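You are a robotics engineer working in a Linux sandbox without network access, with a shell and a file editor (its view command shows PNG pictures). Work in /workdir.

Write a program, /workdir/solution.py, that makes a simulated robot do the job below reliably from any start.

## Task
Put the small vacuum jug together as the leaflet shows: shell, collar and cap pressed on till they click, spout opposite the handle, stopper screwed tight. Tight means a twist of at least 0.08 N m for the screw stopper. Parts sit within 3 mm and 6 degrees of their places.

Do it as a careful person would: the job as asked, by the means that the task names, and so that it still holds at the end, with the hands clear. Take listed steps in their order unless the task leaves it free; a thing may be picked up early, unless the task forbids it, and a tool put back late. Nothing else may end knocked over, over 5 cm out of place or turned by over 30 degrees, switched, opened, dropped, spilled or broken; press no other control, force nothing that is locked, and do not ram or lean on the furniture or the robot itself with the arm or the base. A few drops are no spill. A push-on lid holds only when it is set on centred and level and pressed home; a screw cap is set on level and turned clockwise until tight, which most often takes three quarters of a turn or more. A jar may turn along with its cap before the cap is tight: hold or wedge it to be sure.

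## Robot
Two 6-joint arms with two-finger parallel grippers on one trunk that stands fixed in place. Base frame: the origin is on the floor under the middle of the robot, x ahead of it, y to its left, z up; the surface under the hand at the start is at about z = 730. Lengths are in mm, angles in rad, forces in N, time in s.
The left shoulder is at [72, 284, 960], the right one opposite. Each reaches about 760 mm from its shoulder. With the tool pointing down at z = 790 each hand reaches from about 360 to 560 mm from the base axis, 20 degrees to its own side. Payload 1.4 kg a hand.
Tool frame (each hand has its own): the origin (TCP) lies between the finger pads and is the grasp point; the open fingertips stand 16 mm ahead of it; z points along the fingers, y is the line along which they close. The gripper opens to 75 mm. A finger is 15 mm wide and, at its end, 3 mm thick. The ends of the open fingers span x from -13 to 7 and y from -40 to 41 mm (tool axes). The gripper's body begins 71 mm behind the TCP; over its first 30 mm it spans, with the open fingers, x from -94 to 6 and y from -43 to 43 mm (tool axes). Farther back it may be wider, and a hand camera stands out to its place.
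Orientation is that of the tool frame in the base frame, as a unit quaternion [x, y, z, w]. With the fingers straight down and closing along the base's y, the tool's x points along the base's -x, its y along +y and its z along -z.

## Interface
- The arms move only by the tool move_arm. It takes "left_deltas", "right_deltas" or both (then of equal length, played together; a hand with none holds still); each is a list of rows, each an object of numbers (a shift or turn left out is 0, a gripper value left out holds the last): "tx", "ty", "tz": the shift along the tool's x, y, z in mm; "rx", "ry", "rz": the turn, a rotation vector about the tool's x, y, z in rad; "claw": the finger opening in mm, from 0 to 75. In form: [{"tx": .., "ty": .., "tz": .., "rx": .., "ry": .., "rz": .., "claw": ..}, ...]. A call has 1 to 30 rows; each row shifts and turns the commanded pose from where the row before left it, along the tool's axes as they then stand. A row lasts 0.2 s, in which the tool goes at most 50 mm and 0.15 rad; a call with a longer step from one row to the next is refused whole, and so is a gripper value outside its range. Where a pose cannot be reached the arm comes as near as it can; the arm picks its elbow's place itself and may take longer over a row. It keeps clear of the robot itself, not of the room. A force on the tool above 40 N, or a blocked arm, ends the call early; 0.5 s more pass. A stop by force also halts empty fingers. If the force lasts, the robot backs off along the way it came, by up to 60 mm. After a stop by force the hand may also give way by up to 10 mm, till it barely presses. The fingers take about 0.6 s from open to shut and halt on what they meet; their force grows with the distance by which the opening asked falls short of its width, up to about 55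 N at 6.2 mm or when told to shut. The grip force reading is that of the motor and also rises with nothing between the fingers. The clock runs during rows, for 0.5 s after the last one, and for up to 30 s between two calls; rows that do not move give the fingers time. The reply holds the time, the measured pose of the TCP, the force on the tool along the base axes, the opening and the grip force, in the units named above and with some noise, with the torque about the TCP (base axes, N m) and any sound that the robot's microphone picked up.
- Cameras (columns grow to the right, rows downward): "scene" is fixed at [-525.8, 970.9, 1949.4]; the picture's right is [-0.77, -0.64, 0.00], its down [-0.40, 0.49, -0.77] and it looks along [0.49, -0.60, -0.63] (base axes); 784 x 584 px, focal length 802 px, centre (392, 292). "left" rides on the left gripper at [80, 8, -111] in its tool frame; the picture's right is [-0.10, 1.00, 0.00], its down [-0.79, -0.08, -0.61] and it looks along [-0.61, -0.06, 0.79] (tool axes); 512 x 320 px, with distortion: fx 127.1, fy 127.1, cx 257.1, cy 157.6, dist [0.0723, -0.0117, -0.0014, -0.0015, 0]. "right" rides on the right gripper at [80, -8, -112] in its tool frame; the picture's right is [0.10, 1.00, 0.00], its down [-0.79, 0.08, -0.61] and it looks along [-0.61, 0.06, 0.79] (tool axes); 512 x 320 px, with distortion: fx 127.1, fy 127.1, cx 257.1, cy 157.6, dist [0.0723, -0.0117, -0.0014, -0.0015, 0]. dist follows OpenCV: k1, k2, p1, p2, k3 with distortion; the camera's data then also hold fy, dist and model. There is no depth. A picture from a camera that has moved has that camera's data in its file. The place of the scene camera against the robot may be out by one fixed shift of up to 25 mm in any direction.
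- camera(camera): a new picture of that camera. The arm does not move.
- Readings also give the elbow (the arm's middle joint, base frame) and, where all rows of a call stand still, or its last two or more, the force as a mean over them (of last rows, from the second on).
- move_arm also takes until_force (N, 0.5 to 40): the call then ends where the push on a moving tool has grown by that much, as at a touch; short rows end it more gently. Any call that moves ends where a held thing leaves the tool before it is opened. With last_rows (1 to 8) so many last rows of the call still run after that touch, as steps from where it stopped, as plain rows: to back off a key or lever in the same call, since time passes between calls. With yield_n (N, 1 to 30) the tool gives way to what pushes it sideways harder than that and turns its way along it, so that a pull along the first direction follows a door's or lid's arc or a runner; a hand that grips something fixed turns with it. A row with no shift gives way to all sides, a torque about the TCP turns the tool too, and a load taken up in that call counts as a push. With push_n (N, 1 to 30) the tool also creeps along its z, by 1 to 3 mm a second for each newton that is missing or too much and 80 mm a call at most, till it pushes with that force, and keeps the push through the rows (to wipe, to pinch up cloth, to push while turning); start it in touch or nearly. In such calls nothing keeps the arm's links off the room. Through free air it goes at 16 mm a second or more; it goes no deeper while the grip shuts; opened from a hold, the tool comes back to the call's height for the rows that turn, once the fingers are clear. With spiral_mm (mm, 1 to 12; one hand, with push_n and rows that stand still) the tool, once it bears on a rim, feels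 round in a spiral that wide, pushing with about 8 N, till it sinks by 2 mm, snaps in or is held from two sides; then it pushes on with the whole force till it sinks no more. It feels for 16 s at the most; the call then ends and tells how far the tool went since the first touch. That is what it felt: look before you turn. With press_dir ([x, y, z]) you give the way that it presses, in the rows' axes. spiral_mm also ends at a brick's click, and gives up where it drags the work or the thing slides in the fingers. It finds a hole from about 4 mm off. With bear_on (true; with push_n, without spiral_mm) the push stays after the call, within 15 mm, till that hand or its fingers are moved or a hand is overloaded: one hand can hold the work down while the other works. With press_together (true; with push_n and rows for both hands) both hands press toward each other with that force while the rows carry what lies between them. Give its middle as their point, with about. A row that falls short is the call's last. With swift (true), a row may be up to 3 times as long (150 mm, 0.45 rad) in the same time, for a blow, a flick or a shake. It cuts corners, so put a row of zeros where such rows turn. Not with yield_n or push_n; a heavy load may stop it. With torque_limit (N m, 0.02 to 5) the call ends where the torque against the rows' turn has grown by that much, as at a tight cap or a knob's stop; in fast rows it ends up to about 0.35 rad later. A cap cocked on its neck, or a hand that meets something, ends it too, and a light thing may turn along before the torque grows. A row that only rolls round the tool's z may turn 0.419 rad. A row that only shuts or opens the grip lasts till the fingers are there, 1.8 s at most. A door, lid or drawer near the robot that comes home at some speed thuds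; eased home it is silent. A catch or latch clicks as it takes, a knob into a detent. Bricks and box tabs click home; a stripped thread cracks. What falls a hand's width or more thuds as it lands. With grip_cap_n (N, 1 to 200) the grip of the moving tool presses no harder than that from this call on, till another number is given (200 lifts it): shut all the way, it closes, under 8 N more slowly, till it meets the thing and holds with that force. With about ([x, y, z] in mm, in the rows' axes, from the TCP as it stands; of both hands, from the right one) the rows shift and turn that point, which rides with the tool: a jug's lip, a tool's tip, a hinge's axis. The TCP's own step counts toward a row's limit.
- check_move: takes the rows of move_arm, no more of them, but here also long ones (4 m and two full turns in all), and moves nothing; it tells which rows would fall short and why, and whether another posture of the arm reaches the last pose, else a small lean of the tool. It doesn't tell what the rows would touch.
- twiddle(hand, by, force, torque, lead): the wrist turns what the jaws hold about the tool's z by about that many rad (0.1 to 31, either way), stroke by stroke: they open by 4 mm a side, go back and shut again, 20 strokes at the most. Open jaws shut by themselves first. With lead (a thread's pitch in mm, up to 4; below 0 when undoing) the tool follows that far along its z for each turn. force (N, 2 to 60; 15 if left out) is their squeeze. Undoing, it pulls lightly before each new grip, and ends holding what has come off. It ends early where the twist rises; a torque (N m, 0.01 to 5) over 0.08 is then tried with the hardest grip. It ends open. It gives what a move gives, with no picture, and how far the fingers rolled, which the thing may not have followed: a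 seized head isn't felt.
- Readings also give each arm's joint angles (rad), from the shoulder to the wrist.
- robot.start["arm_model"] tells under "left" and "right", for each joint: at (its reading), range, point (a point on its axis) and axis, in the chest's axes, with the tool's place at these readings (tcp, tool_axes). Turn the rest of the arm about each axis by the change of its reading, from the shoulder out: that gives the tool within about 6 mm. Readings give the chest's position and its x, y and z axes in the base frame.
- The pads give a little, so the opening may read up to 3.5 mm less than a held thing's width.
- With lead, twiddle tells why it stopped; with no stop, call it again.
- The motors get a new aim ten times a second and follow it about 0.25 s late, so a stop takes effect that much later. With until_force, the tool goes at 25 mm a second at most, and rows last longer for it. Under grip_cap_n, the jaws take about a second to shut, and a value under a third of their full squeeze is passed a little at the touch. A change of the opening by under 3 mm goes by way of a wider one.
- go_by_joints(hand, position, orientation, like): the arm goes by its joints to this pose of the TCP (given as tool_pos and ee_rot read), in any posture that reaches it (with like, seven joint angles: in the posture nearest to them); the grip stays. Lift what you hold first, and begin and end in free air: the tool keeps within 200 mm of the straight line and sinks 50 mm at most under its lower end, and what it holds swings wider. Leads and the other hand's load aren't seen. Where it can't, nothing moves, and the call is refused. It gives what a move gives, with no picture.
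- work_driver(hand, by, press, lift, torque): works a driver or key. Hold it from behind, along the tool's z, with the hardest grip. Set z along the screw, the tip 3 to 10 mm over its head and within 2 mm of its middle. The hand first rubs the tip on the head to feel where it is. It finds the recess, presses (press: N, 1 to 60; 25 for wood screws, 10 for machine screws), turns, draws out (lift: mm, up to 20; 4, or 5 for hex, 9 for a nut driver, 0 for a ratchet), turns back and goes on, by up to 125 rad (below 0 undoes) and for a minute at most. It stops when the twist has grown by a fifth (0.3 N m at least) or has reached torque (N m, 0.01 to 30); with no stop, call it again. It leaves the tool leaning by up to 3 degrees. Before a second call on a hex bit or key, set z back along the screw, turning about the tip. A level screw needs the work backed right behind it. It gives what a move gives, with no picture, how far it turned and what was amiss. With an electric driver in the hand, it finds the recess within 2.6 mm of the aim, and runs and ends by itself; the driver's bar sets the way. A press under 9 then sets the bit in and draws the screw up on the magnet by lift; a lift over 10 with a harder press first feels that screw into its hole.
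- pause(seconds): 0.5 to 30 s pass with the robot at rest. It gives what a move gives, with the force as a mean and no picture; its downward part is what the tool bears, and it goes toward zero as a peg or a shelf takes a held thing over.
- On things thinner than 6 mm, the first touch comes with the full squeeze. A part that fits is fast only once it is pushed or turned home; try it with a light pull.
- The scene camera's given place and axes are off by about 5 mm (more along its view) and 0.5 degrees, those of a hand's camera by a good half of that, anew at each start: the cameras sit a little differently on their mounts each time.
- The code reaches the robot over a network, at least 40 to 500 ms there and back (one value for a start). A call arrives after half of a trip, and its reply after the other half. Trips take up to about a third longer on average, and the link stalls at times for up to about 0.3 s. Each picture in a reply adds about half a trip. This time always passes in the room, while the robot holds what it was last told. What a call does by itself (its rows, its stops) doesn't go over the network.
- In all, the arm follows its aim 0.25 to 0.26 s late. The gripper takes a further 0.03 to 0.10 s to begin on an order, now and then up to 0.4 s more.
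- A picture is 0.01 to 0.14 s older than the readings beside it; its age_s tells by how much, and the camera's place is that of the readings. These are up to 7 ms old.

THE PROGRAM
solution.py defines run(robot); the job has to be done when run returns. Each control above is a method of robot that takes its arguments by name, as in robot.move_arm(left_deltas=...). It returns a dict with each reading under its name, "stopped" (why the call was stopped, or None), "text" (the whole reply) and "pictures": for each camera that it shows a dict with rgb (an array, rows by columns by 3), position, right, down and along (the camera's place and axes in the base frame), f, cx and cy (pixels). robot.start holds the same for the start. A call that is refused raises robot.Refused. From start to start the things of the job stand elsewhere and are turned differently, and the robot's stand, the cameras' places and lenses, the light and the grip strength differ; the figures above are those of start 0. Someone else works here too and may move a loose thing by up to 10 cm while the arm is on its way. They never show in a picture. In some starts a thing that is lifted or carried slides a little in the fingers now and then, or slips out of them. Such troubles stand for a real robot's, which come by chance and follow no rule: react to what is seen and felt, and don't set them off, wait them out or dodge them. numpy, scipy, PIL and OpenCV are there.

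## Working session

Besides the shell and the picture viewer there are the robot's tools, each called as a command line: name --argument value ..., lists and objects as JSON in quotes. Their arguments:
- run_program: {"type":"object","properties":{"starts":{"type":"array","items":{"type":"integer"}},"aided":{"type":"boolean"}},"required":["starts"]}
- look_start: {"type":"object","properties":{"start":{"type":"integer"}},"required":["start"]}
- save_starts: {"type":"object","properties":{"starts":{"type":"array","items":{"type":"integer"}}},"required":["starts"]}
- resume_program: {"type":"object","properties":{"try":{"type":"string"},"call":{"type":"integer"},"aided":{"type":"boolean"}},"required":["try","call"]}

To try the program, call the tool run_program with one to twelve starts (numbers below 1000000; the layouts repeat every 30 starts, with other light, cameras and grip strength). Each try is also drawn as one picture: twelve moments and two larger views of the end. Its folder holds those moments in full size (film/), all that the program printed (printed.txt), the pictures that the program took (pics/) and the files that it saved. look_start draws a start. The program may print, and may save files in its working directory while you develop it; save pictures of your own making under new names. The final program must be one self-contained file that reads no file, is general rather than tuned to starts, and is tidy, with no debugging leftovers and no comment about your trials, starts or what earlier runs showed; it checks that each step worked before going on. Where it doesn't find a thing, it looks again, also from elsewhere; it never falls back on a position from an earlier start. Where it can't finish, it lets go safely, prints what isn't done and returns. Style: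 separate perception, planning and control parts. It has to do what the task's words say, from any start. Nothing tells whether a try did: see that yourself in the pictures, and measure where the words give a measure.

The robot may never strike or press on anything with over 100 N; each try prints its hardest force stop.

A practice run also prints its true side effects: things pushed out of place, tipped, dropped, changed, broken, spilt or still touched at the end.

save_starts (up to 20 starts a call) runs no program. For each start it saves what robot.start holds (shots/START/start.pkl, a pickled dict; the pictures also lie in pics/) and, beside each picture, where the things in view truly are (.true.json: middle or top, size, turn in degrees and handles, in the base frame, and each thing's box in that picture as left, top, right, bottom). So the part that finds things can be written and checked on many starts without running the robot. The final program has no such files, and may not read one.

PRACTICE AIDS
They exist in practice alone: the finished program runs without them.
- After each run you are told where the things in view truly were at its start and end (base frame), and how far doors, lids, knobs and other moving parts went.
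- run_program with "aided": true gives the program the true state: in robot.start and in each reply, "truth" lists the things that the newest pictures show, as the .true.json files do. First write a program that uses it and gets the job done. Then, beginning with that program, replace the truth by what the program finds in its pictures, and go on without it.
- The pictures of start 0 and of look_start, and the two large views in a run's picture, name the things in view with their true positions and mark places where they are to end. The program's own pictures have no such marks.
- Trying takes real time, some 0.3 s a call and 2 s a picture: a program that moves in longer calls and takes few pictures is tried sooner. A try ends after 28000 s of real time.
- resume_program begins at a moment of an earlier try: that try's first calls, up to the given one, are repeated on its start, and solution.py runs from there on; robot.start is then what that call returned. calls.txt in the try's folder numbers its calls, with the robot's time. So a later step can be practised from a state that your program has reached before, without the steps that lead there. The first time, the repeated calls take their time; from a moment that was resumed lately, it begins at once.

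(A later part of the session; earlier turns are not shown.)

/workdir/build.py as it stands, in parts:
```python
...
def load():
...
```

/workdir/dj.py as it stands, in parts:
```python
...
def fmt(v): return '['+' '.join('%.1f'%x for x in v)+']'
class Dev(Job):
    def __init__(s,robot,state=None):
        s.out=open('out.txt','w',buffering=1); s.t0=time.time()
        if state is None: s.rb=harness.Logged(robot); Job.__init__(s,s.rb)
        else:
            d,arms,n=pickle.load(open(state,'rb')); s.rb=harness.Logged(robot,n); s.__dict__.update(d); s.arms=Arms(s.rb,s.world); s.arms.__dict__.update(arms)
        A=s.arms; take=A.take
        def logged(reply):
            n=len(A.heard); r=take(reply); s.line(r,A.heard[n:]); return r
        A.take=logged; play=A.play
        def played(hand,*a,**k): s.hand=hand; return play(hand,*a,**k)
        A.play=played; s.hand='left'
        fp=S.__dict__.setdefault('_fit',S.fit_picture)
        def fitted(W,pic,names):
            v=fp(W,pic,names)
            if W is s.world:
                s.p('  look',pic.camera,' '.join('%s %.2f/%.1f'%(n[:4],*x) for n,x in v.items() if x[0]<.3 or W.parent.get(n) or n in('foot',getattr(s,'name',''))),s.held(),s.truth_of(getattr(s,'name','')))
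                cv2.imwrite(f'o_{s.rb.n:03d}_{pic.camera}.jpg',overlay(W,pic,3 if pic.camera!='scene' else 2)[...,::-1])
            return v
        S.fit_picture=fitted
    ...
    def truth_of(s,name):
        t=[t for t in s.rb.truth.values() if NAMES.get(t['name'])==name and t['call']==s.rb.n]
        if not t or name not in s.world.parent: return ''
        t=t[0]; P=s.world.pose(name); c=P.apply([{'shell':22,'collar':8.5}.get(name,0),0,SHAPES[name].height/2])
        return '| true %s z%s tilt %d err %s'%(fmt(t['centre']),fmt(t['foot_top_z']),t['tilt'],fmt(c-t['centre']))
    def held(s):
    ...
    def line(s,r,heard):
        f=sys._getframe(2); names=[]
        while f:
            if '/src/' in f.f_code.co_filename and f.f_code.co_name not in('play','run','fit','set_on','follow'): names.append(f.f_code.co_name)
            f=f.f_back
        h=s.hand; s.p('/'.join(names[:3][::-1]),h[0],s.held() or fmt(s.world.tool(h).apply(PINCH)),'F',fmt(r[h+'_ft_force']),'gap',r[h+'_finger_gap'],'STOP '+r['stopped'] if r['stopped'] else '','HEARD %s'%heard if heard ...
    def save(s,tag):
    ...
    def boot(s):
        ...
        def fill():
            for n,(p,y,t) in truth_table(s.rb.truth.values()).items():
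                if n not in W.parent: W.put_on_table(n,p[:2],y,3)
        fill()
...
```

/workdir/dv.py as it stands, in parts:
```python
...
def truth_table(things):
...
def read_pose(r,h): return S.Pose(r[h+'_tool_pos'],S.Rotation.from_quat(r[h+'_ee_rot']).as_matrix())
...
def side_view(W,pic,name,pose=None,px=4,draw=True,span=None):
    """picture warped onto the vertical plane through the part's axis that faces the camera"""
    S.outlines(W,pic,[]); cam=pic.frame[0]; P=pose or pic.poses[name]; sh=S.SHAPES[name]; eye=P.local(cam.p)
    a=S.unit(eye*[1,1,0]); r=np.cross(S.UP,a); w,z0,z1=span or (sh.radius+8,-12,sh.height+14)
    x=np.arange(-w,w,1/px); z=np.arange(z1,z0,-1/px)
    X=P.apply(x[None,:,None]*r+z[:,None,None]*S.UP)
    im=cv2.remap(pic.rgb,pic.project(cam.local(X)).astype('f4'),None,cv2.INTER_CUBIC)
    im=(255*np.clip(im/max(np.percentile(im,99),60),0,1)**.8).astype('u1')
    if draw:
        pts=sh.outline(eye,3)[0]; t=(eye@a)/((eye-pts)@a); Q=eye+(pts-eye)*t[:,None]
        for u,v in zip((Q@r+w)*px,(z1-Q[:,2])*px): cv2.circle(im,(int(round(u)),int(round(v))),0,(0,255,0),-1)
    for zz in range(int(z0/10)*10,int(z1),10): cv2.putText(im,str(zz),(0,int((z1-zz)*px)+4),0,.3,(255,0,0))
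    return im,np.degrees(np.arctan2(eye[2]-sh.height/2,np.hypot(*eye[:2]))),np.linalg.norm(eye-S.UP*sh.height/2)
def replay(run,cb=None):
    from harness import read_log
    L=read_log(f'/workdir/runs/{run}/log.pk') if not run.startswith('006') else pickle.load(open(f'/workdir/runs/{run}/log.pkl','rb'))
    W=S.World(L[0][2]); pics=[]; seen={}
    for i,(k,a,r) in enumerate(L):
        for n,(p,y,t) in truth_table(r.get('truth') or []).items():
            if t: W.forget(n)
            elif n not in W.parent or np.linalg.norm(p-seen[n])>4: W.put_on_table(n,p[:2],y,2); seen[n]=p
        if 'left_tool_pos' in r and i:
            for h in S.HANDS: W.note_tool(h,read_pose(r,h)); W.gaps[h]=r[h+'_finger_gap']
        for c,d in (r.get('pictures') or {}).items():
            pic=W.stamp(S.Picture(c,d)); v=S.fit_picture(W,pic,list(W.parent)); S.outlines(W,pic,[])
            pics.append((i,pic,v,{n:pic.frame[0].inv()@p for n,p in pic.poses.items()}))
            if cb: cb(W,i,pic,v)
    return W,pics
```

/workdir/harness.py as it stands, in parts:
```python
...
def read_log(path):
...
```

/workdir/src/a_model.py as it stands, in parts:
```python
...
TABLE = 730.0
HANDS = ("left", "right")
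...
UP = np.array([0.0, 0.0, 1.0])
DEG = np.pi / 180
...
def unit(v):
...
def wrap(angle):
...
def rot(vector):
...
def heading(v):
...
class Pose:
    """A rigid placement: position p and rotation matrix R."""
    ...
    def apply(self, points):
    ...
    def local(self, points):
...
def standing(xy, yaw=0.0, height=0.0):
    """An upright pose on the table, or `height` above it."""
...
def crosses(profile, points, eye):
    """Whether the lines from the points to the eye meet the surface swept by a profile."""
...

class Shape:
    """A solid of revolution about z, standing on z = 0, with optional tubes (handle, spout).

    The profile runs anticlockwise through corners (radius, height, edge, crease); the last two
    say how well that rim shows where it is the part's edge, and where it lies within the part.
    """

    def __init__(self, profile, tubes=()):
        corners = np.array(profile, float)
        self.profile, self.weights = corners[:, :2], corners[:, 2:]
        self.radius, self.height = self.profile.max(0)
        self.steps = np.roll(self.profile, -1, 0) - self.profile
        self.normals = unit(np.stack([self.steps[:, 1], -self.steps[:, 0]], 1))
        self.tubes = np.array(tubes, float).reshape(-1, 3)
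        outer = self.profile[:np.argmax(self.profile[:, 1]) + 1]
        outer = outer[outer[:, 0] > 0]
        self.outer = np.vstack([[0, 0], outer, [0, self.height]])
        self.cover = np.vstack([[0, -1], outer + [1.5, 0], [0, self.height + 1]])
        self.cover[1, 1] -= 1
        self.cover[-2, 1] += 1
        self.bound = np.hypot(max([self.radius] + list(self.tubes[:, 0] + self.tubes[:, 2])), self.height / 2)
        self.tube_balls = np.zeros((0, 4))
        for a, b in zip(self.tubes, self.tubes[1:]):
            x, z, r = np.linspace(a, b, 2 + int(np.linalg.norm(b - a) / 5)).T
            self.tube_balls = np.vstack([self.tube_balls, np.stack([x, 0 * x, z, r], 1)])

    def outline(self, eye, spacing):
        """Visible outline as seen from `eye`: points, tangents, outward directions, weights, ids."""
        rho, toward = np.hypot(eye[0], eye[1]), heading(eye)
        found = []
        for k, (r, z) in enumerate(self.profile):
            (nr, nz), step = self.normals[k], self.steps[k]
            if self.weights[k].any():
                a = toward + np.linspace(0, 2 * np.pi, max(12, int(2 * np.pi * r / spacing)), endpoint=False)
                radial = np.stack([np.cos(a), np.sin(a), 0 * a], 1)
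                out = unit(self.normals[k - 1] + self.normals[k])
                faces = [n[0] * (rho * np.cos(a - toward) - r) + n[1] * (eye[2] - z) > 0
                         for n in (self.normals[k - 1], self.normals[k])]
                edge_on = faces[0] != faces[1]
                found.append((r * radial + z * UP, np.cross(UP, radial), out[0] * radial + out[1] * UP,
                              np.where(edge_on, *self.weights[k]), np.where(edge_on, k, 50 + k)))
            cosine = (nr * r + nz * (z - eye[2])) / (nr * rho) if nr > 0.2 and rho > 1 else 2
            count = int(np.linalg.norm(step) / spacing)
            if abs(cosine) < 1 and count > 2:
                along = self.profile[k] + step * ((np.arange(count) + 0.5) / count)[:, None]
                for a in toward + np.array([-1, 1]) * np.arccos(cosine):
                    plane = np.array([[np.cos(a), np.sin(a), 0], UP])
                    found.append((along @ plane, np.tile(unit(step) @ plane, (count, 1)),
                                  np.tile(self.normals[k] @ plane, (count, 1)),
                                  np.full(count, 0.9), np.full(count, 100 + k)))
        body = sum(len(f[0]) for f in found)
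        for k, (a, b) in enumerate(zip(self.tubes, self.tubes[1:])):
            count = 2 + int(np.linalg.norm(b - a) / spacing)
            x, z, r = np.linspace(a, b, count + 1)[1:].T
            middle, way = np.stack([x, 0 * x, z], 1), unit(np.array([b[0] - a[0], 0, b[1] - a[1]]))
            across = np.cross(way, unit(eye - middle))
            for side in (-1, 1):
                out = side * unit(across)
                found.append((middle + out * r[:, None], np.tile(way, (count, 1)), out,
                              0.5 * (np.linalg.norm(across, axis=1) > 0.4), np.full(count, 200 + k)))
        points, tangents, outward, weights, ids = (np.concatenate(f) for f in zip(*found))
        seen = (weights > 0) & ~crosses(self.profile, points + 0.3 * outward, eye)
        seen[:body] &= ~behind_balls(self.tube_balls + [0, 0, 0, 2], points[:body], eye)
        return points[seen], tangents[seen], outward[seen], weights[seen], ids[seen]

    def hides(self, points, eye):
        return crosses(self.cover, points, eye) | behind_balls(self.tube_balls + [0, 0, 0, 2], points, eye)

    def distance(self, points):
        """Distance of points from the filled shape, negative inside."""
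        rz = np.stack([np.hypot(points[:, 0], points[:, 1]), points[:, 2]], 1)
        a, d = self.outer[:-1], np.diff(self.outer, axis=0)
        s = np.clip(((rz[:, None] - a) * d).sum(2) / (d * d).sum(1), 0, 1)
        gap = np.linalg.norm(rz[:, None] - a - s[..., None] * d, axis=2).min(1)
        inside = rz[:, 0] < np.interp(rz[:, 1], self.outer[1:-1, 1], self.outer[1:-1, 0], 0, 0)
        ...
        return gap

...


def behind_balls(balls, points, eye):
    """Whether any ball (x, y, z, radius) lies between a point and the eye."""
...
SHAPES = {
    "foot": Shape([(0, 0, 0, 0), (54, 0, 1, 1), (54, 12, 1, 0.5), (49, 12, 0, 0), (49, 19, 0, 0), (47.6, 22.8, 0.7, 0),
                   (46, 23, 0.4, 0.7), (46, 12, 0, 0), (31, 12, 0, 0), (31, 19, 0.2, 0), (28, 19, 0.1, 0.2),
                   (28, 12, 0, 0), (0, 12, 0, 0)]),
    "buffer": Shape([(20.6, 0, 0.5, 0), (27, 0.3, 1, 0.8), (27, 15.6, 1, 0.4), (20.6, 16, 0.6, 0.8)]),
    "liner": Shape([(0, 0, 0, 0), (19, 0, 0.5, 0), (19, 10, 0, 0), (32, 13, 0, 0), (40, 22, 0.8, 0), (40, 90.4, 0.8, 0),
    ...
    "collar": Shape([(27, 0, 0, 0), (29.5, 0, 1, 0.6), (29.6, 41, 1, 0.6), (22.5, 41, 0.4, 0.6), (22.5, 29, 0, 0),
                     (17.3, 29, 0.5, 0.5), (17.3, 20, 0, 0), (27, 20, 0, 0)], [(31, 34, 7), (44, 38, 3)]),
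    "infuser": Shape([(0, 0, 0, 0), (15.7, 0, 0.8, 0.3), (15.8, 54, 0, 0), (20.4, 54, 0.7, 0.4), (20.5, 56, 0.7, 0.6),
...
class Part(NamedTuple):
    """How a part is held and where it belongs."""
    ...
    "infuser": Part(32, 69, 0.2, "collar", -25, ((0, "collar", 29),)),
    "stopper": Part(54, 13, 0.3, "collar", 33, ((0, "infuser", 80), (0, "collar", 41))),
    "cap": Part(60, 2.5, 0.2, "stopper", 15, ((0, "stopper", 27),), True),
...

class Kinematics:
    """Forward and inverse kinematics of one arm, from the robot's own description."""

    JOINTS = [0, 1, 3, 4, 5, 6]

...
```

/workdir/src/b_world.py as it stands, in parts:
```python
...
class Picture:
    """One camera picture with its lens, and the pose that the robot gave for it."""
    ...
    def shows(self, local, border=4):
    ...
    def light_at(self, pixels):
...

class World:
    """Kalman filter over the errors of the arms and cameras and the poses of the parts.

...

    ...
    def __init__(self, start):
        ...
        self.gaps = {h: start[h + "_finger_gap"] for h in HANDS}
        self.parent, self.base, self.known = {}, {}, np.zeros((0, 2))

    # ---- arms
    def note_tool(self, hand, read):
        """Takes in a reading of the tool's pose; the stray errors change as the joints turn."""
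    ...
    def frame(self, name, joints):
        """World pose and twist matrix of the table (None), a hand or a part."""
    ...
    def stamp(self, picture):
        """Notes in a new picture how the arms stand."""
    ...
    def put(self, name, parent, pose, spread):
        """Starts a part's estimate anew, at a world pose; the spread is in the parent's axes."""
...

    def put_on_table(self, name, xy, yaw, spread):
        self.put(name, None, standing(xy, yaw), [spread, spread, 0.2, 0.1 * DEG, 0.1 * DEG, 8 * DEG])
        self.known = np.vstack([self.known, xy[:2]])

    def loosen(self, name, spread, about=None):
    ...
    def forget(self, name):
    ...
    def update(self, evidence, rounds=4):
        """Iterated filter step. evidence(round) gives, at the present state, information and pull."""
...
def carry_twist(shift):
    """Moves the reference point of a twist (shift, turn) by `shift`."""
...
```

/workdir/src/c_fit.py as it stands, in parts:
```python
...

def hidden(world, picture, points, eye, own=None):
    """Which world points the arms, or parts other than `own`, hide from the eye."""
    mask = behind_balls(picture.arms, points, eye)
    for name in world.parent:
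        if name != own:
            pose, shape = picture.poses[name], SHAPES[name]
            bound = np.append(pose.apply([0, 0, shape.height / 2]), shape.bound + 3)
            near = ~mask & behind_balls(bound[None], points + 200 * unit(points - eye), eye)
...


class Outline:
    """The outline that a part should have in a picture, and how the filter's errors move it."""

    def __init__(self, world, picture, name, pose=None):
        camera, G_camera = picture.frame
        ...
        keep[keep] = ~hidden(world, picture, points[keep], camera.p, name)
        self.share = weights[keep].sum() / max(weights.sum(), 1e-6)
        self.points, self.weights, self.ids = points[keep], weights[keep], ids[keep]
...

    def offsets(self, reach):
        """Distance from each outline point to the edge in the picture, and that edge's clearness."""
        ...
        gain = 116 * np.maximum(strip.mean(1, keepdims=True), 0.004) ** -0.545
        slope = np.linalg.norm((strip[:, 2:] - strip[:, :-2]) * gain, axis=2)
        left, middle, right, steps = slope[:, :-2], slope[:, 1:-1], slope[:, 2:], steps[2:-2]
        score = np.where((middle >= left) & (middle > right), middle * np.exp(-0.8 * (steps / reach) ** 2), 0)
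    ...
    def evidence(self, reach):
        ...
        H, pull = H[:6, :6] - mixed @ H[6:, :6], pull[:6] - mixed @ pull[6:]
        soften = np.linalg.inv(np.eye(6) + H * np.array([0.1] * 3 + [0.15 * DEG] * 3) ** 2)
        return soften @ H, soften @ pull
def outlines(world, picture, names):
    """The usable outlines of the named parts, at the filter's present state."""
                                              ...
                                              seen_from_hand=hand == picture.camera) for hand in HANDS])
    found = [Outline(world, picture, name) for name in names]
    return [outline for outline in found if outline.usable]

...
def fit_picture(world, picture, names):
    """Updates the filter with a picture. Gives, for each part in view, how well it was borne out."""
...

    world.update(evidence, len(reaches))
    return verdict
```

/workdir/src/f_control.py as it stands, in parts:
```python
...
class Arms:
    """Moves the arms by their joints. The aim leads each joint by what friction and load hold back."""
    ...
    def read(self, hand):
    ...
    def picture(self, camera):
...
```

View /workdir/v/a.png

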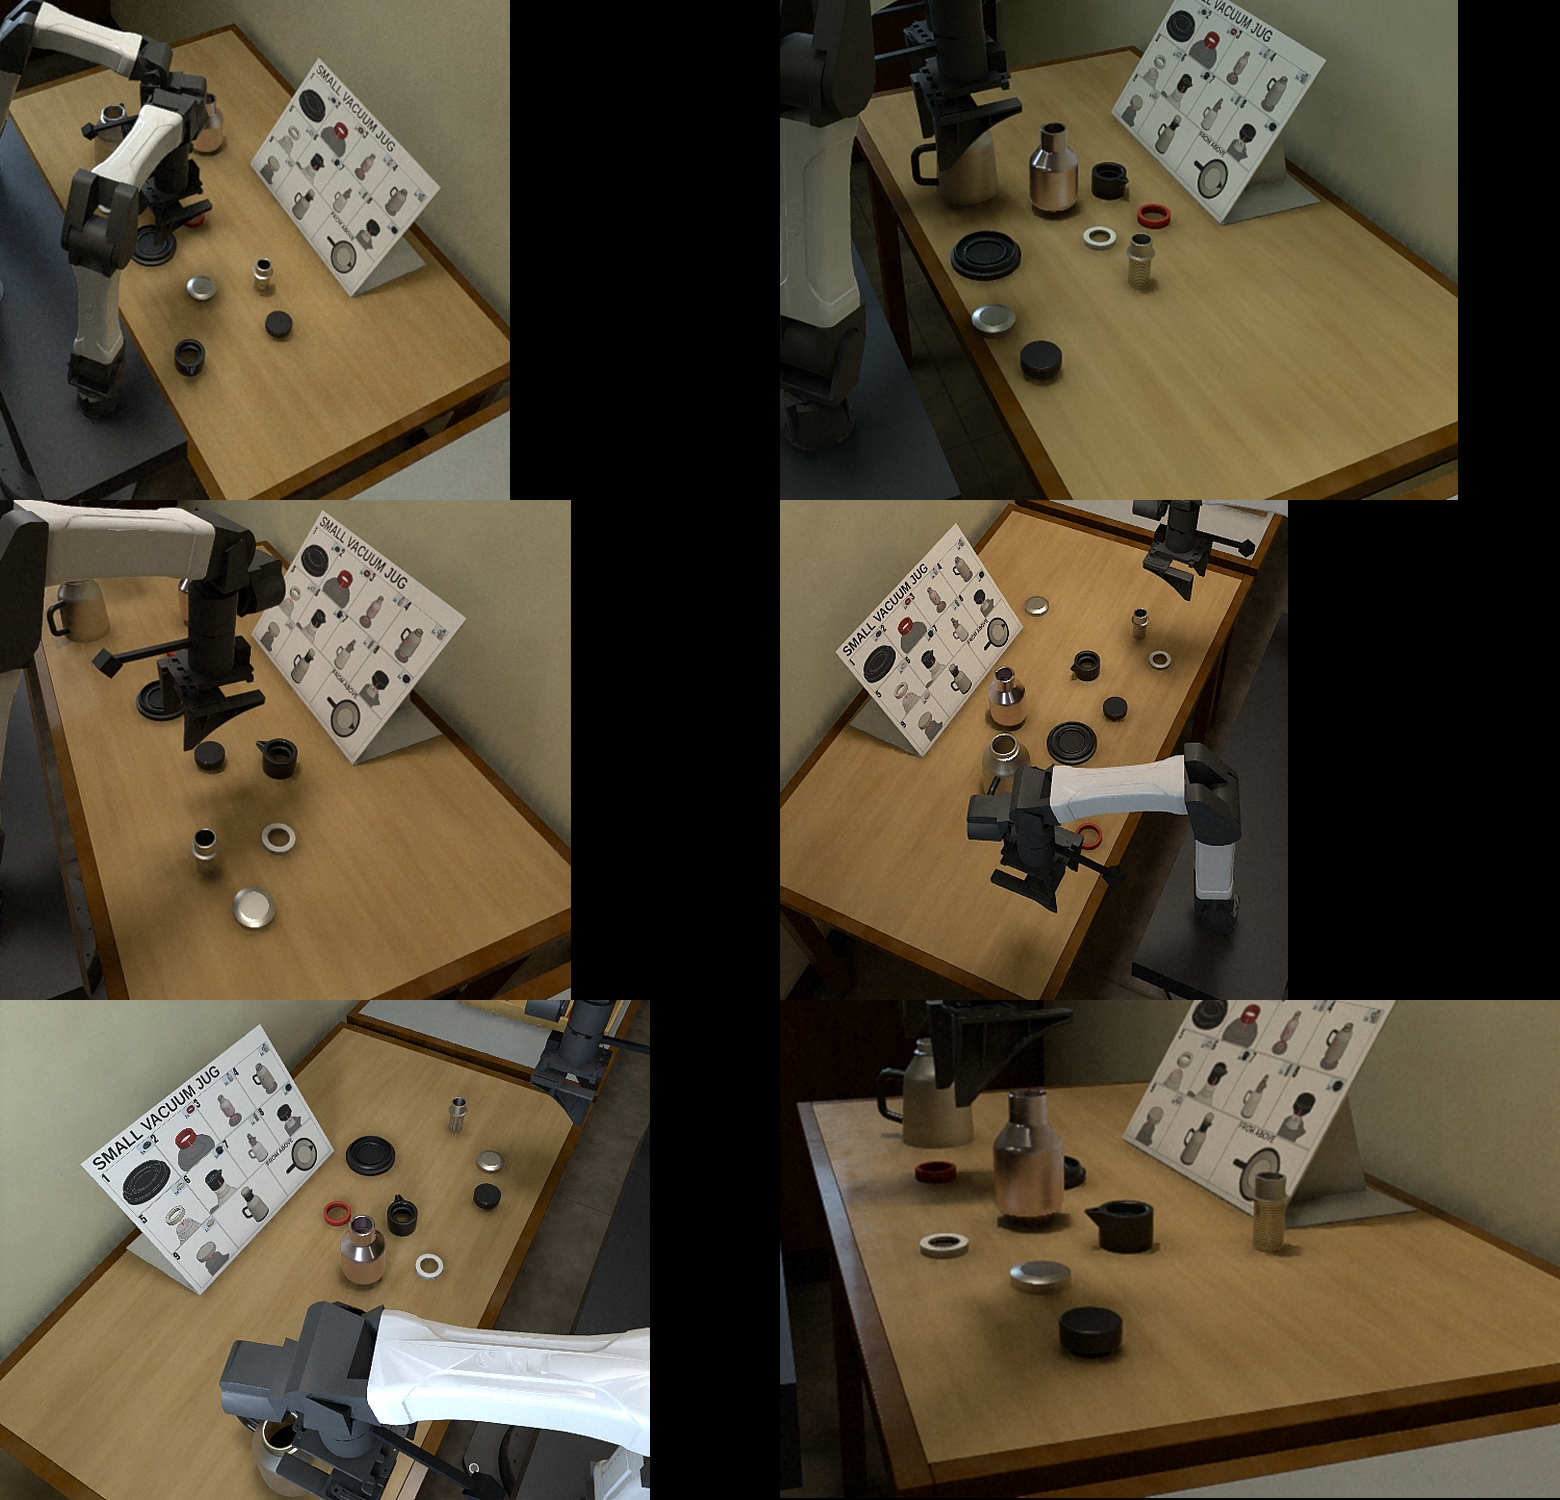

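```bash
cd /workdir; python - <<'E'
import re
def sub(path,old,new,count=1):
    s=open(path).read(); assert old in s,(path,old[:60]); open(path,'w').write(s.replace(old,new,count))
A='src/a_model.py'
s=open(A).read()
i=s.index('class Shape:'); j=s.index('    def hides(self')
s=s[:i]+'''class Shape:
    """A solid of revolution about z, standing on z = 0, perhaps with a lug (handle or spout) toward +x.

    The profile runs anticlockwise through corners (radius, height, edge, crease); the last two
    say how well that rim shows where it is the part's edge, and where it lies within the part.
    A lug is a bent tube through points (x, z, radius); a spout also has the corners of its beak.
    """

    def __init__(self, colour, profile, tube=(), beak=()):
        corners = np.array(profile, float)
        self.colour, self.profile, self.weights = colour, corners[:, :2], corners[:, 2:]
        self.radius, self.height = self.profile.max(0)
        self.steps = np.roll(self.profile, -1, 0) - self.profile
        self.normals = unit(np.stack([self.steps[:, 1], -self.steps[:, 0]], 1))
        self.tube = np.array(tube, float).reshape(-1, 3)
        self.beak = np.array([(x, side * y, z) for x, y, z in beak for side in (-1, 1)], float)
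        outer = self.profile[:np.argmax(self.profile[:, 1]) + 1]
        outer = outer[outer[:, 0] > 0]
        self.outer = np.vstack([[0, 0], outer, [0, self.height]])
        self.cover = np.vstack([[0, -1], outer + [1.5, 0], [0, self.height + 1]])
        self.cover[1, 1] -= 1
        self.cover[-2, 1] += 1
        self.bound = np.hypot(max([self.radius] + list(self.tube[:, 0] + self.tube[:, 2])), self.height / 2)
        self.lug_balls = np.zeros((0, 4))
        for a, b in zip(self.tube, self.tube[1:]):
            x, z, r = np.linspace(a, b, 2 + int(np.linalg.norm(b - a) / 5)).T
            self.lug_balls = np.vstack([self.lug_balls, np.stack([x, 0 * x, z, r], 1)])

    def body_outline(self, eye, spacing):
        """Visible outline as seen from `eye`: points, tangents, outward directions, weights, ids."""
        rho, toward = np.hypot(eye[0], eye[1]), heading(eye)
        found = []
        for k, (r, z) in enumerate(self.profile):
            (nr, nz), step = self.normals[k], self.steps[k]
            if self.weights[k].any():
                a = toward + np.linspace(0, 2 * np.pi, max(12, int(2 * np.pi * r / spacing)), endpoint=False)
                radial = np.stack([np.cos(a), np.sin(a), 0 * a], 1)
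                out = unit(self.normals[k - 1] + self.normals[k])
                faces = [n[0] * (rho * np.cos(a - toward) - r) + n[1] * (eye[2] - z) > 0
                         for n in (self.normals[k - 1], self.normals[k])]
                edge_on = faces[0] != faces[1]
                found.append((r * radial + z * UP, np.cross(UP, radial), out[0] * radial + out[1] * UP,
                              np.where(edge_on, *self.weights[k]), np.where(edge_on, RIM, CREASE) + k))
            cosine = (nr * r + nz * (z - eye[2])) / (nr * rho) if nr > 0.2 and rho > 1 else 2
            count = int(np.linalg.norm(step) / spacing)
            if abs(cosine) < 1 and count > 2:
                along = self.profile[k] + step * ((np.arange(count) + 0.5) / count)[:, None]
                for a in toward + np.array([-1, 1]) * np.arccos(cosine):
                    plane = np.array([[np.cos(a), np.sin(a), 0], UP])
                    found.append((along @ plane, np.tile(unit(step) @ plane, (count, 1)),
                                  np.tile(self.normals[k] @ plane, (count, 1)),
                                  np.full(count, 0.9), np.full(count, FLANK + k)))
        points, _, outward, weights, _ = columns = [np.concatenate(f) for f in zip(*found)]
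        seen = ((weights > 0) & ~crosses(self.profile, points + 0.3 * outward, eye)
                & ~behind_balls(self.lug_balls + [0, 0, 0, 2], points + 25 * unit(points - eye), eye))
        return [column[seen] for column in columns]

    def lug_outline(self, eye, spacing):
        """The same for the handle or the spout, where it stands out from the body."""
        edges = []
        if len(self.beak):
            middle = self.beak.mean(0)
            across = np.linalg.svd((middle - eye)[None])[2][1:]
            ring = self.beak[ConvexHull(unit(self.beak - eye) @ across.T).vertices]
            for a, b in zip(ring, np.roll(ring, -1, 0)):
                out = unit(np.cross(b - a, a - eye))
                edges.append((a, b, out * np.sign(out @ (a - middle))))
        else:
            spine = self.tube[:, [0, 0, 1]] * [1, 0, 1]
            for a, b, r in zip(spine, spine[1:], self.tube[:, 2]):
                out = unit(np.cross(b - a, a - eye))
                edges += [(a + side * r * out, b + side * r * out, side * out) for side in (-1, 1)]
        found = []
        for a, b, out in edges:
            count = 1 + int(np.linalg.norm(np.cross(b - a, unit(a - eye))) / spacing)
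            found.append((a + (b - a) * ((np.arange(count) + 0.5) / count)[:, None], np.tile(unit(b - a), (count, 1)),
                          np.tile(out, (count, 1)), np.full(count, 0.7), np.full(count, LUG)))
        columns = [np.concatenate(f) for f in zip(*found)]
        beyond = 200 * len(self.beak) * unit(columns[0] - eye)
        seen = ~crosses(self.cover, columns[0] + beyond, eye)
        return [column[seen] for column in columns]

'''+s[j:]
s=s.replace('tube_balls','lug_balls')
s=s.replace('class Shape:','RIM, FLANK, LUG, CREASE = 0, 50, 100, 150\n\n\nclass Shape:')
for n,c in dict(foot='black',buffer='red',liner='metal',shell='metal',seal='white',collar='black',infuser='metal',stopper='black',cap='metal').items():
    s=s.replace('"%s": Shape(['%n,'"%s": Shape("%s", [\n        '%(n,c))
s=s.replace('[(31, 34, 7), (44, 38, 3)])','\n        [(29, 32, 8), (43, 38, 3)], [(27.5, 10.5, 41), (46, 3, 40.3), (29, 5, 19)])')
s=s.replace('''"stopper": Part(54, 13, 0.3, "collar", 33, ((0, "infuser", 80), (0, "collar", 41))),''','''"stopper": Part(54, 13, 0.3, "collar", 33, ((0, "infuser", 80),)),''')
s=s.replace('''

class Kinematics:''','''THREAD, THREAD_PITCH = 6.0, 4.0  # how far the stopper is screwed down, and how far in one turn


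class Kinematics:''')
open(A,'w').write(s)

C='src/c_fit.py'
sub(C,'''def hidden(world, picture, points, eye, own=None):
    """Which world points the arms, or parts other than `own`, hide from the eye."""
    mask = behind_balls(picture.arms, points, eye)
    for name in world.parent:
        if name != own:
            pose, shape = picture.poses[name], SHAPES[name]
''','''def hidden(picture, points, own=None):
    """Which world points the arms, or parts other than `own`, hide from the camera."""
    eye = picture.frame[0].p
    mask = behind_balls(picture.arms, points, eye)
    for name, pose in picture.poses.items():
        if name != own:
            shape = SHAPES[name]
''')
s=open(C).read()
i=s.index('    def __init__(self, world, picture, name, pose=None):'); j=s.index('        self.share =')
s=s[:i]+'''    def __init__(self, picture, name, pose, G=0, body=True, lug=False):
        camera, G_camera = picture.frame
        self.name, self.picture, self.pose = name, picture, pose
        self.G = G - carry_twist(pose.p - camera.p) @ G_camera
        shape, eye = SHAPES[name], pose.local(camera.p)
        self.scale = picture.focal[0] / np.linalg.norm(eye - UP * shape.height / 2)
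        pieces = [shape.body_outline] * body + [shape.lug_outline] * lug
        points, tangents, outward, weights, ids = (
            np.concatenate(f) for f in zip(*(piece(eye, max(1.5, 1.5 / self.scale)) for piece in pieces)))
        points = pose.apply(points)
        keep = picture.shows(camera.local(points))
        keep[keep] = ~hidden(picture, points[keep], name)
'''+s[j:]
s=s.replace('''        slope = np.linalg.norm((strip[:, 2:] - strip[:, :-2]) * gain, axis=2)
''','''        rise = (strip[:, 2:] - strip[:, :-2]) * gain
        slope = np.linalg.norm(rise, axis=2)
        colour, edge = SHAPES[self.name].colour, self.ids < CREASE
        if colour == "red":
            fall = -(strip[:, 2:] - strip[:, :-2]) @ TINTS[colour] * gain[..., 0]
            slope[edge] = np.maximum(1.5 * fall[edge], 0)
        elif colour in TINTS:
            slope[edge] *= np.where(rise[edge] @ TINTS[colour] < 0, 1, 0.3)
''')
s=s.replace('''

def hidden(picture''','''

TINTS = {"red": np.array([1, -1.8, 0.8]), "black": np.array([-1.0, -0.5, 0]), "white": np.array([0, 0, 1.0])}


def hidden(picture''')
s=s.replace('''    def offsets(self, reach):''','''    def darkness(self):
        """For each point, how much darker (-1 to 1) it is just inside the outline than just outside."""
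        inside, outside = self.picture.light_at(self.pixels[:, None] + [[-1.3], [1.3]] * self.normals[:, None])[..., 0].T
        return (outside - inside) / (np.abs(outside) + np.abs(inside) + 0.02)

    def offsets(self, reach):''')
s=s.replace('''np.array([0.1] * 3 + [0.15 * DEG] * 3) ** 2)''','''np.array([0.1] * 3 + [0.15 * DEG] * 2 + [0.8 * DEG]) ** 2)''')
s=s.replace('''    found = [Outline(world, picture, name) for name in names]
''','''    found = [Outline(picture, name, *world.frame(name, picture.joints), lug=world.lug_found(name)) for name in names]
''')
s=s.replace('''    world.update(evidence, len(reaches))
    return verdict''','''    world.update(evidence, len(reaches))
    for outline in shown:
        if outline.name in world.votes and outline.support > 0.25:
            world.vote(outline.name, lug_votes(outline))
    return verdict


def lug_votes(outline):
    """For each turn of a part about its axis, how well the picture bears out its handle or spout."""
    votes = np.zeros(len(LUG_TURNS))
    for k, turn in enumerate(LUG_TURNS):
        lug = Outline(outline.picture, outline.name, outline.pose @ Pose(R=rot(UP * turn)), body=False, lug=True)
        if len(lug.points):
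            votes[k] = (lug.darkness() - 0.12).sum()
    return votes''')
open(C,'w').write(s)

B='src/b_world.py'
sub(B,'''        self.parent, self.base, self.known = {}, {}, np.zeros((0, 2))
''','''        self.parent, self.base, self.known, self.votes = {}, {}, np.zeros((0, 2)), {}
''')
sub(B,'''    def put_on_table(self, name, xy, yaw, spread):
        self.put(name, None, standing(xy, yaw), [spread, spread, 0.2, 0.1 * DEG, 0.1 * DEG, 8 * DEG])
        self.known = np.vstack([self.known, xy[:2]])
''','''    def put_on_table(self, name, xy, spread, yaw=None):
        self.put(name, None, standing(xy, yaw or 0), [spread, spread, 0.2, 0.1 * DEG, 0.1 * DEG, 3 * DEG])
        self.known = np.vstack([self.known, xy[:2]])
        if yaw is None and len(SHAPES[name].tube):
            self.votes[name] = np.zeros(len(LUG_TURNS))

    def lug_found(self, name):
        return len(SHAPES[name].tube) > 0 and name not in self.votes

    def vote(self, name, votes):
        """Turns a part to where the pictures have shown its lug; once that is clear, the filter follows it."""
        total = self.votes[name] + votes
        best = total.argmax()
        self.base[name] = self.base[name] @ Pose(R=rot(UP * LUG_TURNS[best]))
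        total = self.votes[name] = np.roll(total, -best)
        if total[0] > max(total[np.abs(wrap(LUG_TURNS)) > 20 * DEG].max(), 0) + 8:
            del self.votes[name]
''')
sub(B,'''class World:''','''LUG_TURNS = np.arange(120) * 3 * DEG


class World:''')
E
sed -n '/^SHAPES/,/^}/p' src/a_model.py
```

```text
SHAPES = {
    "foot": Shape("black", [
        (0, 0, 0, 0), (54, 0, 1, 1), (54, 12, 1, 0.5), (49, 12, 0, 0), (49, 19, 0, 0), (47.6, 22.8, 0.7, 0),
                   (46, 23, 0.4, 0.7), (46, 12, 0, 0), (31, 12, 0, 0), (31, 19, 0.2, 0), (28, 19, 0.1, 0.2),
                   (28, 12, 0, 0), (0, 12, 0, 0)]),
    "buffer": Shape("red", [
        (20.6, 0, 0.5, 0), (27, 0.3, 1, 0.8), (27, 15.6, 1, 0.4), (20.6, 16, 0.6, 0.8)]),
    "liner": Shape("metal", [
        (0, 0, 0, 0), (19, 0, 0.5, 0), (19, 10, 0, 0), (32, 13, 0, 0), (40, 22, 0.8, 0), (40, 90.4, 0.8, 0),
                    (21.2, 118.3, 0.3, 0.2), (21, 150, 0.9, 0.4), (17.3, 150, 0.7, 0.8), (17.3, 100, 0, 0), (0, 100, 0, 0)]),
    "shell": Shape("metal", [
        (50.5, 0, 0, 0), (53.5, 0, 1, 0.7), (47.8, 96.4, 0.9, 0), (28, 131, 0, 0), (29.6, 131.5, 0.6, 0.3),
                    (29.6, 133.5, 0.8, 0.4), (25.8, 134, 0, 0), (25.8, 148, 0.9, 0.5), (22.5, 148, 0.9, 0.6),
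                    (22.5, 130, 0.2, 0), (45, 96, 0, 0)],
                   [(53, 96, 6), (80, 94, 6), (91, 84, 6), (91, 45, 6), (82, 34, 6), (56, 32, 6)]),
    "seal": Shape("white", [
        (22, 0, 0.4, 0), (25.4, 0, 0.7, 0.8), (25.5, 10, 1, 1), (17, 10, 1, 1), (17.2, 6, 0.7, 0), (22, 6, 0, 0)]),
    "collar": Shape("black", [
        (27, 0, 0, 0), (29.5, 0, 1, 0.6), (29.6, 41, 1, 0.6), (22.5, 41, 0.4, 0.6), (22.5, 29, 0, 0),
                     (17.3, 29, 0.5, 0.5), (17.3, 20, 0, 0), (27, 20, 0, 0)], 
        [(29, 32, 8), (43, 38, 3)], [(27.5, 10.5, 41), (46, 3, 40.3), (29, 5, 19)]),
    "infuser": Shape("metal", [
        (0, 0, 0, 0), (15.7, 0, 0.8, 0.3), (15.8, 54, 0, 0), (20.4, 54, 0.7, 0.4), (20.5, 56, 0.7, 0.6),
                      (16, 56, 0, 0), (16, 80, 0.7, 0.2), (13.3, 80, 0.9, 0.8), (13.3, 2, 0, 0), (0, 2, 0, 0)]),
    "stopper": Shape("black", [
        (0, 0, 0, 0), (21, 0, 0.7, 0.2), (21, 8, 0, 0), (27, 8, 0.9, 0.9), (27, 25.5, 0.8, 0),
                      (25.8, 27, 1, 0.4), (0, 27, 0, 0)]),
    "cap": Shape("metal", [
        (0, 0, 0, 0), (30, 0, 0.8, 0.6), (30, 10.8, 1, 0.8), (20, 15, 0.7, 0.4), (0, 15, 0, 0)]),
}
```

```bash
cd /workdir; python - <<'E'
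import re
def sub(path,old,new,count=1):
    s=open(path).read(); assert old in s,(path,old[:60]); open(path,'w').write(s.replace(old,new,count))
A='src/a_model.py'; s=open(A).read(); i=s.index('SHAPES = {'); j=s.index('\n}\n',i)
b=re.sub(r' +\n','\n',re.sub(r'\n {9,}','\n        ',s[i:j])); open(A,'w').write(s[:i]+b+s[j:])
sub(A,'''        beyond = 200 * len(self.beak) * unit(columns[0] - eye)
        seen = ~crosses(self.cover, columns[0] + beyond, eye)
''','''        behind = 200 if self.colour == "black" else 0
        seen = ~crosses(self.cover, columns[0] + behind * unit(columns[0] - eye), eye)
''')
sub('dv.py','W.put_on_table(n,p[:2],y,2)','W.put_on_table(n,p[:2],2)')
sub('dv.py','sh.outline(eye,3)','sh.body_outline(eye,3)')
sub('dj.py','W.put_on_table(n,p[:2],y,3)','W.put_on_table(n,p[:2],3)')
sub('dj.py',"s.arms=Arms(s.rb,s.world);","s.world.__dict__.setdefault('votes',{}); s.arms=Arms(s.rb,s.world);")
sub('dj.py',"""return '| true %s z%s tilt %d err %s'%(fmt(t['centre']),fmt(t['foot_top_z']),t['tilt'],fmt(c-t['centre']))""",
"""return '| true %s z%d-%d t%d err %s'%(fmt(t['centre'][:2]),*t['foot_top_z'],t['tilt'],fmt(c-t['centre']))+(' yaw %d err %.1f%s'%(t['yaw'],wrap(P.yaw-(t['yaw']+180*(name=='shell'))*DEG)/DEG,'?'*(name in s.world.votes)) if name in('shell','collar') else '')""")
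E
cat > t15.py <<'E'
from dv import *
from S import *
import sys,time
from harness import read_log
for run in sys.argv[1:]:
    L=read_log(f'runs/{run}/log.pk') if not run.startswith('006') else pickle.load(open(f'runs/{run}/log.pkl','rb'))
    W=World(L[0][2]); seen={}; yaws={}; out={'shell':[],'collar':[]}; t0=time.time()
    for i,(k,a,r) in enumerate(L):
        for n,(p,y,t) in truth_table(r.get('truth') or []).items():
            if t or p[2]>TABLE+90 or (n in seen and np.linalg.norm(p-seen[n])>4): W.forget(n); seen[n]=p*0+1e4
            elif n not in seen: W.put_on_table(n,p[:2],2); seen[n]=p; yaws[n]=y
        if 'left_tool_pos' in r and i:
            for h in HANDS: W.note_tool(h,read_pose(r,h)); W.gaps[h]=r[h+'_finger_gap']
        for c,d in (r.get('pictures') or {}).items():
            if not W.parent: continue
            pic=W.stamp(Picture(c,d)); v=fit_picture(W,pic,list(W.parent)); outlines(W,pic,[])
            for n in out:
                if n in v and v[n][0]>.25:
                    s=W.slot[n]; out[n].append('%d%s:%.0f%s'%(i,c[0],wrap(W.pose(n).yaw-yaws[n])/DEG,'?' if n in W.votes else '~%.1f'%(np.sqrt(W.P[s,s][5,5])/DEG)))
    for n in out: print(run,n,' '.join(out[n][:9]+['..']+out[n][-3:]),'t%d'%(time.time()-t0))
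E
export OMP_NUM_THREADS=1 OPENBLAS_NUM_THREADS=1; (python t15.py 022_start15 022_start3 022_start27 > v/1.txt 2>&1 &  python t15.py 006_start25 006_start85 > v/2.txt 2>&1; wait); cat v/1.txt v/2.txt
```

```text
022_start15 shell 0s:35? 0r:5? 0l:2~3.0 3s:0~1.0 7l:0~1.0 9l:1~0.7 12r:1~0.7 14r:1~0.7 16r:1~0.7 .. 111l:1~0.5 116l:1~0.4 119l:1~0.4 t16
022_start15 collar 0s:0~3.0 0r:0~1.2 0l:0~1.1 3s:1~0.8 5l:1~0.8 7l:1~0.8 9l:1~0.8 12r:1~0.7 14r:1~0.7 .. 206l:-0~0.3 209r:-0~0.3 212r:-0~0.3 t16
022_start3 shell 0s:-1~3.0 0l:-1~0.8 3s:-0~0.7 9l:-0~0.6 12r:-0~0.5 14r:-0~0.5 16r:-0~0.5 21l:-0~0.5 28l:-1~0.4 .. 80r:-1~0.4 83l:-1~0.4 86l:-1~0.4 t14
022_start3 collar 0s:1? 0r:1? 0l:1? 3s:1? 5l:1~3.0 7l:1~1.4 9l:1~1.1 12r:1~0.9 14r:1~0.8 .. 145l:1~0.4 150l:1~0.4 153l:1~0.4 t14
022_start27 shell 0r:-3~3.0 0l:0~0.8 3s:0~0.8 9l:0~0.6 12r:-0~0.5 16r:-0~0.5 33r:-0~0.5 37r:-0~0.5 46r:-1~0.4 .. 33r:-0~0.5 37r:-0~0.5 46r:-1~0.4 t6
022_start27 collar 0s:1? 0r:1? 0l:1~3.0 3s:1~1.6 5l:1~1.2 7l:1~1.1 9l:1~1.1 12r:1~1.0 14r:1~1.0 .. 37r:1~0.9 45l:1~0.9 46r:1~0.9 t6
006_start25 shell 0s:-2~3.0 0r:-2~3.0 0l:-4~1.5 3l:-3~0.8 5l:-2~0.6 9l:-2~0.6 11l:-2~0.6 15l:-2~0.5 19l:-2~0.5 .. 139r:-1~0.3 141r:-1~0.3 143r:-1~0.3 t22
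006_start25 collar 0r:-0? 0l:-0~3.0 5l:0~1.6 7l:0~1.6 9l:0~1.4 11l:0~1.3 13l:0~1.2 15l:0~1.0 17l:0~0.9 .. 139r:0~0.3 141r:0~0.3 147r:0~0.3 t22
006_start85 shell 0s:7~3.0 0r:7~1.8 0l:4~0.9 3l:4~0.7 5l:4~0.5 9l:4~0.5 11l:4~0.5 15l:4~0.5 19l:4~0.5 .. 139r:3~0.3 141r:3~0.3 143r:3~0.3 t20
006_start85 collar 0s:0? 0r:-0~3.0 0l:-0~1.5 5l:-0~1.3 7l:-0~1.3 9l:-0~1.2 11l:-0~1.1 13l:-0~1.0 15l:-0~0.8 .. 139r:0~0.3 141r:0~0.3 147r:0~0.3 t20
```

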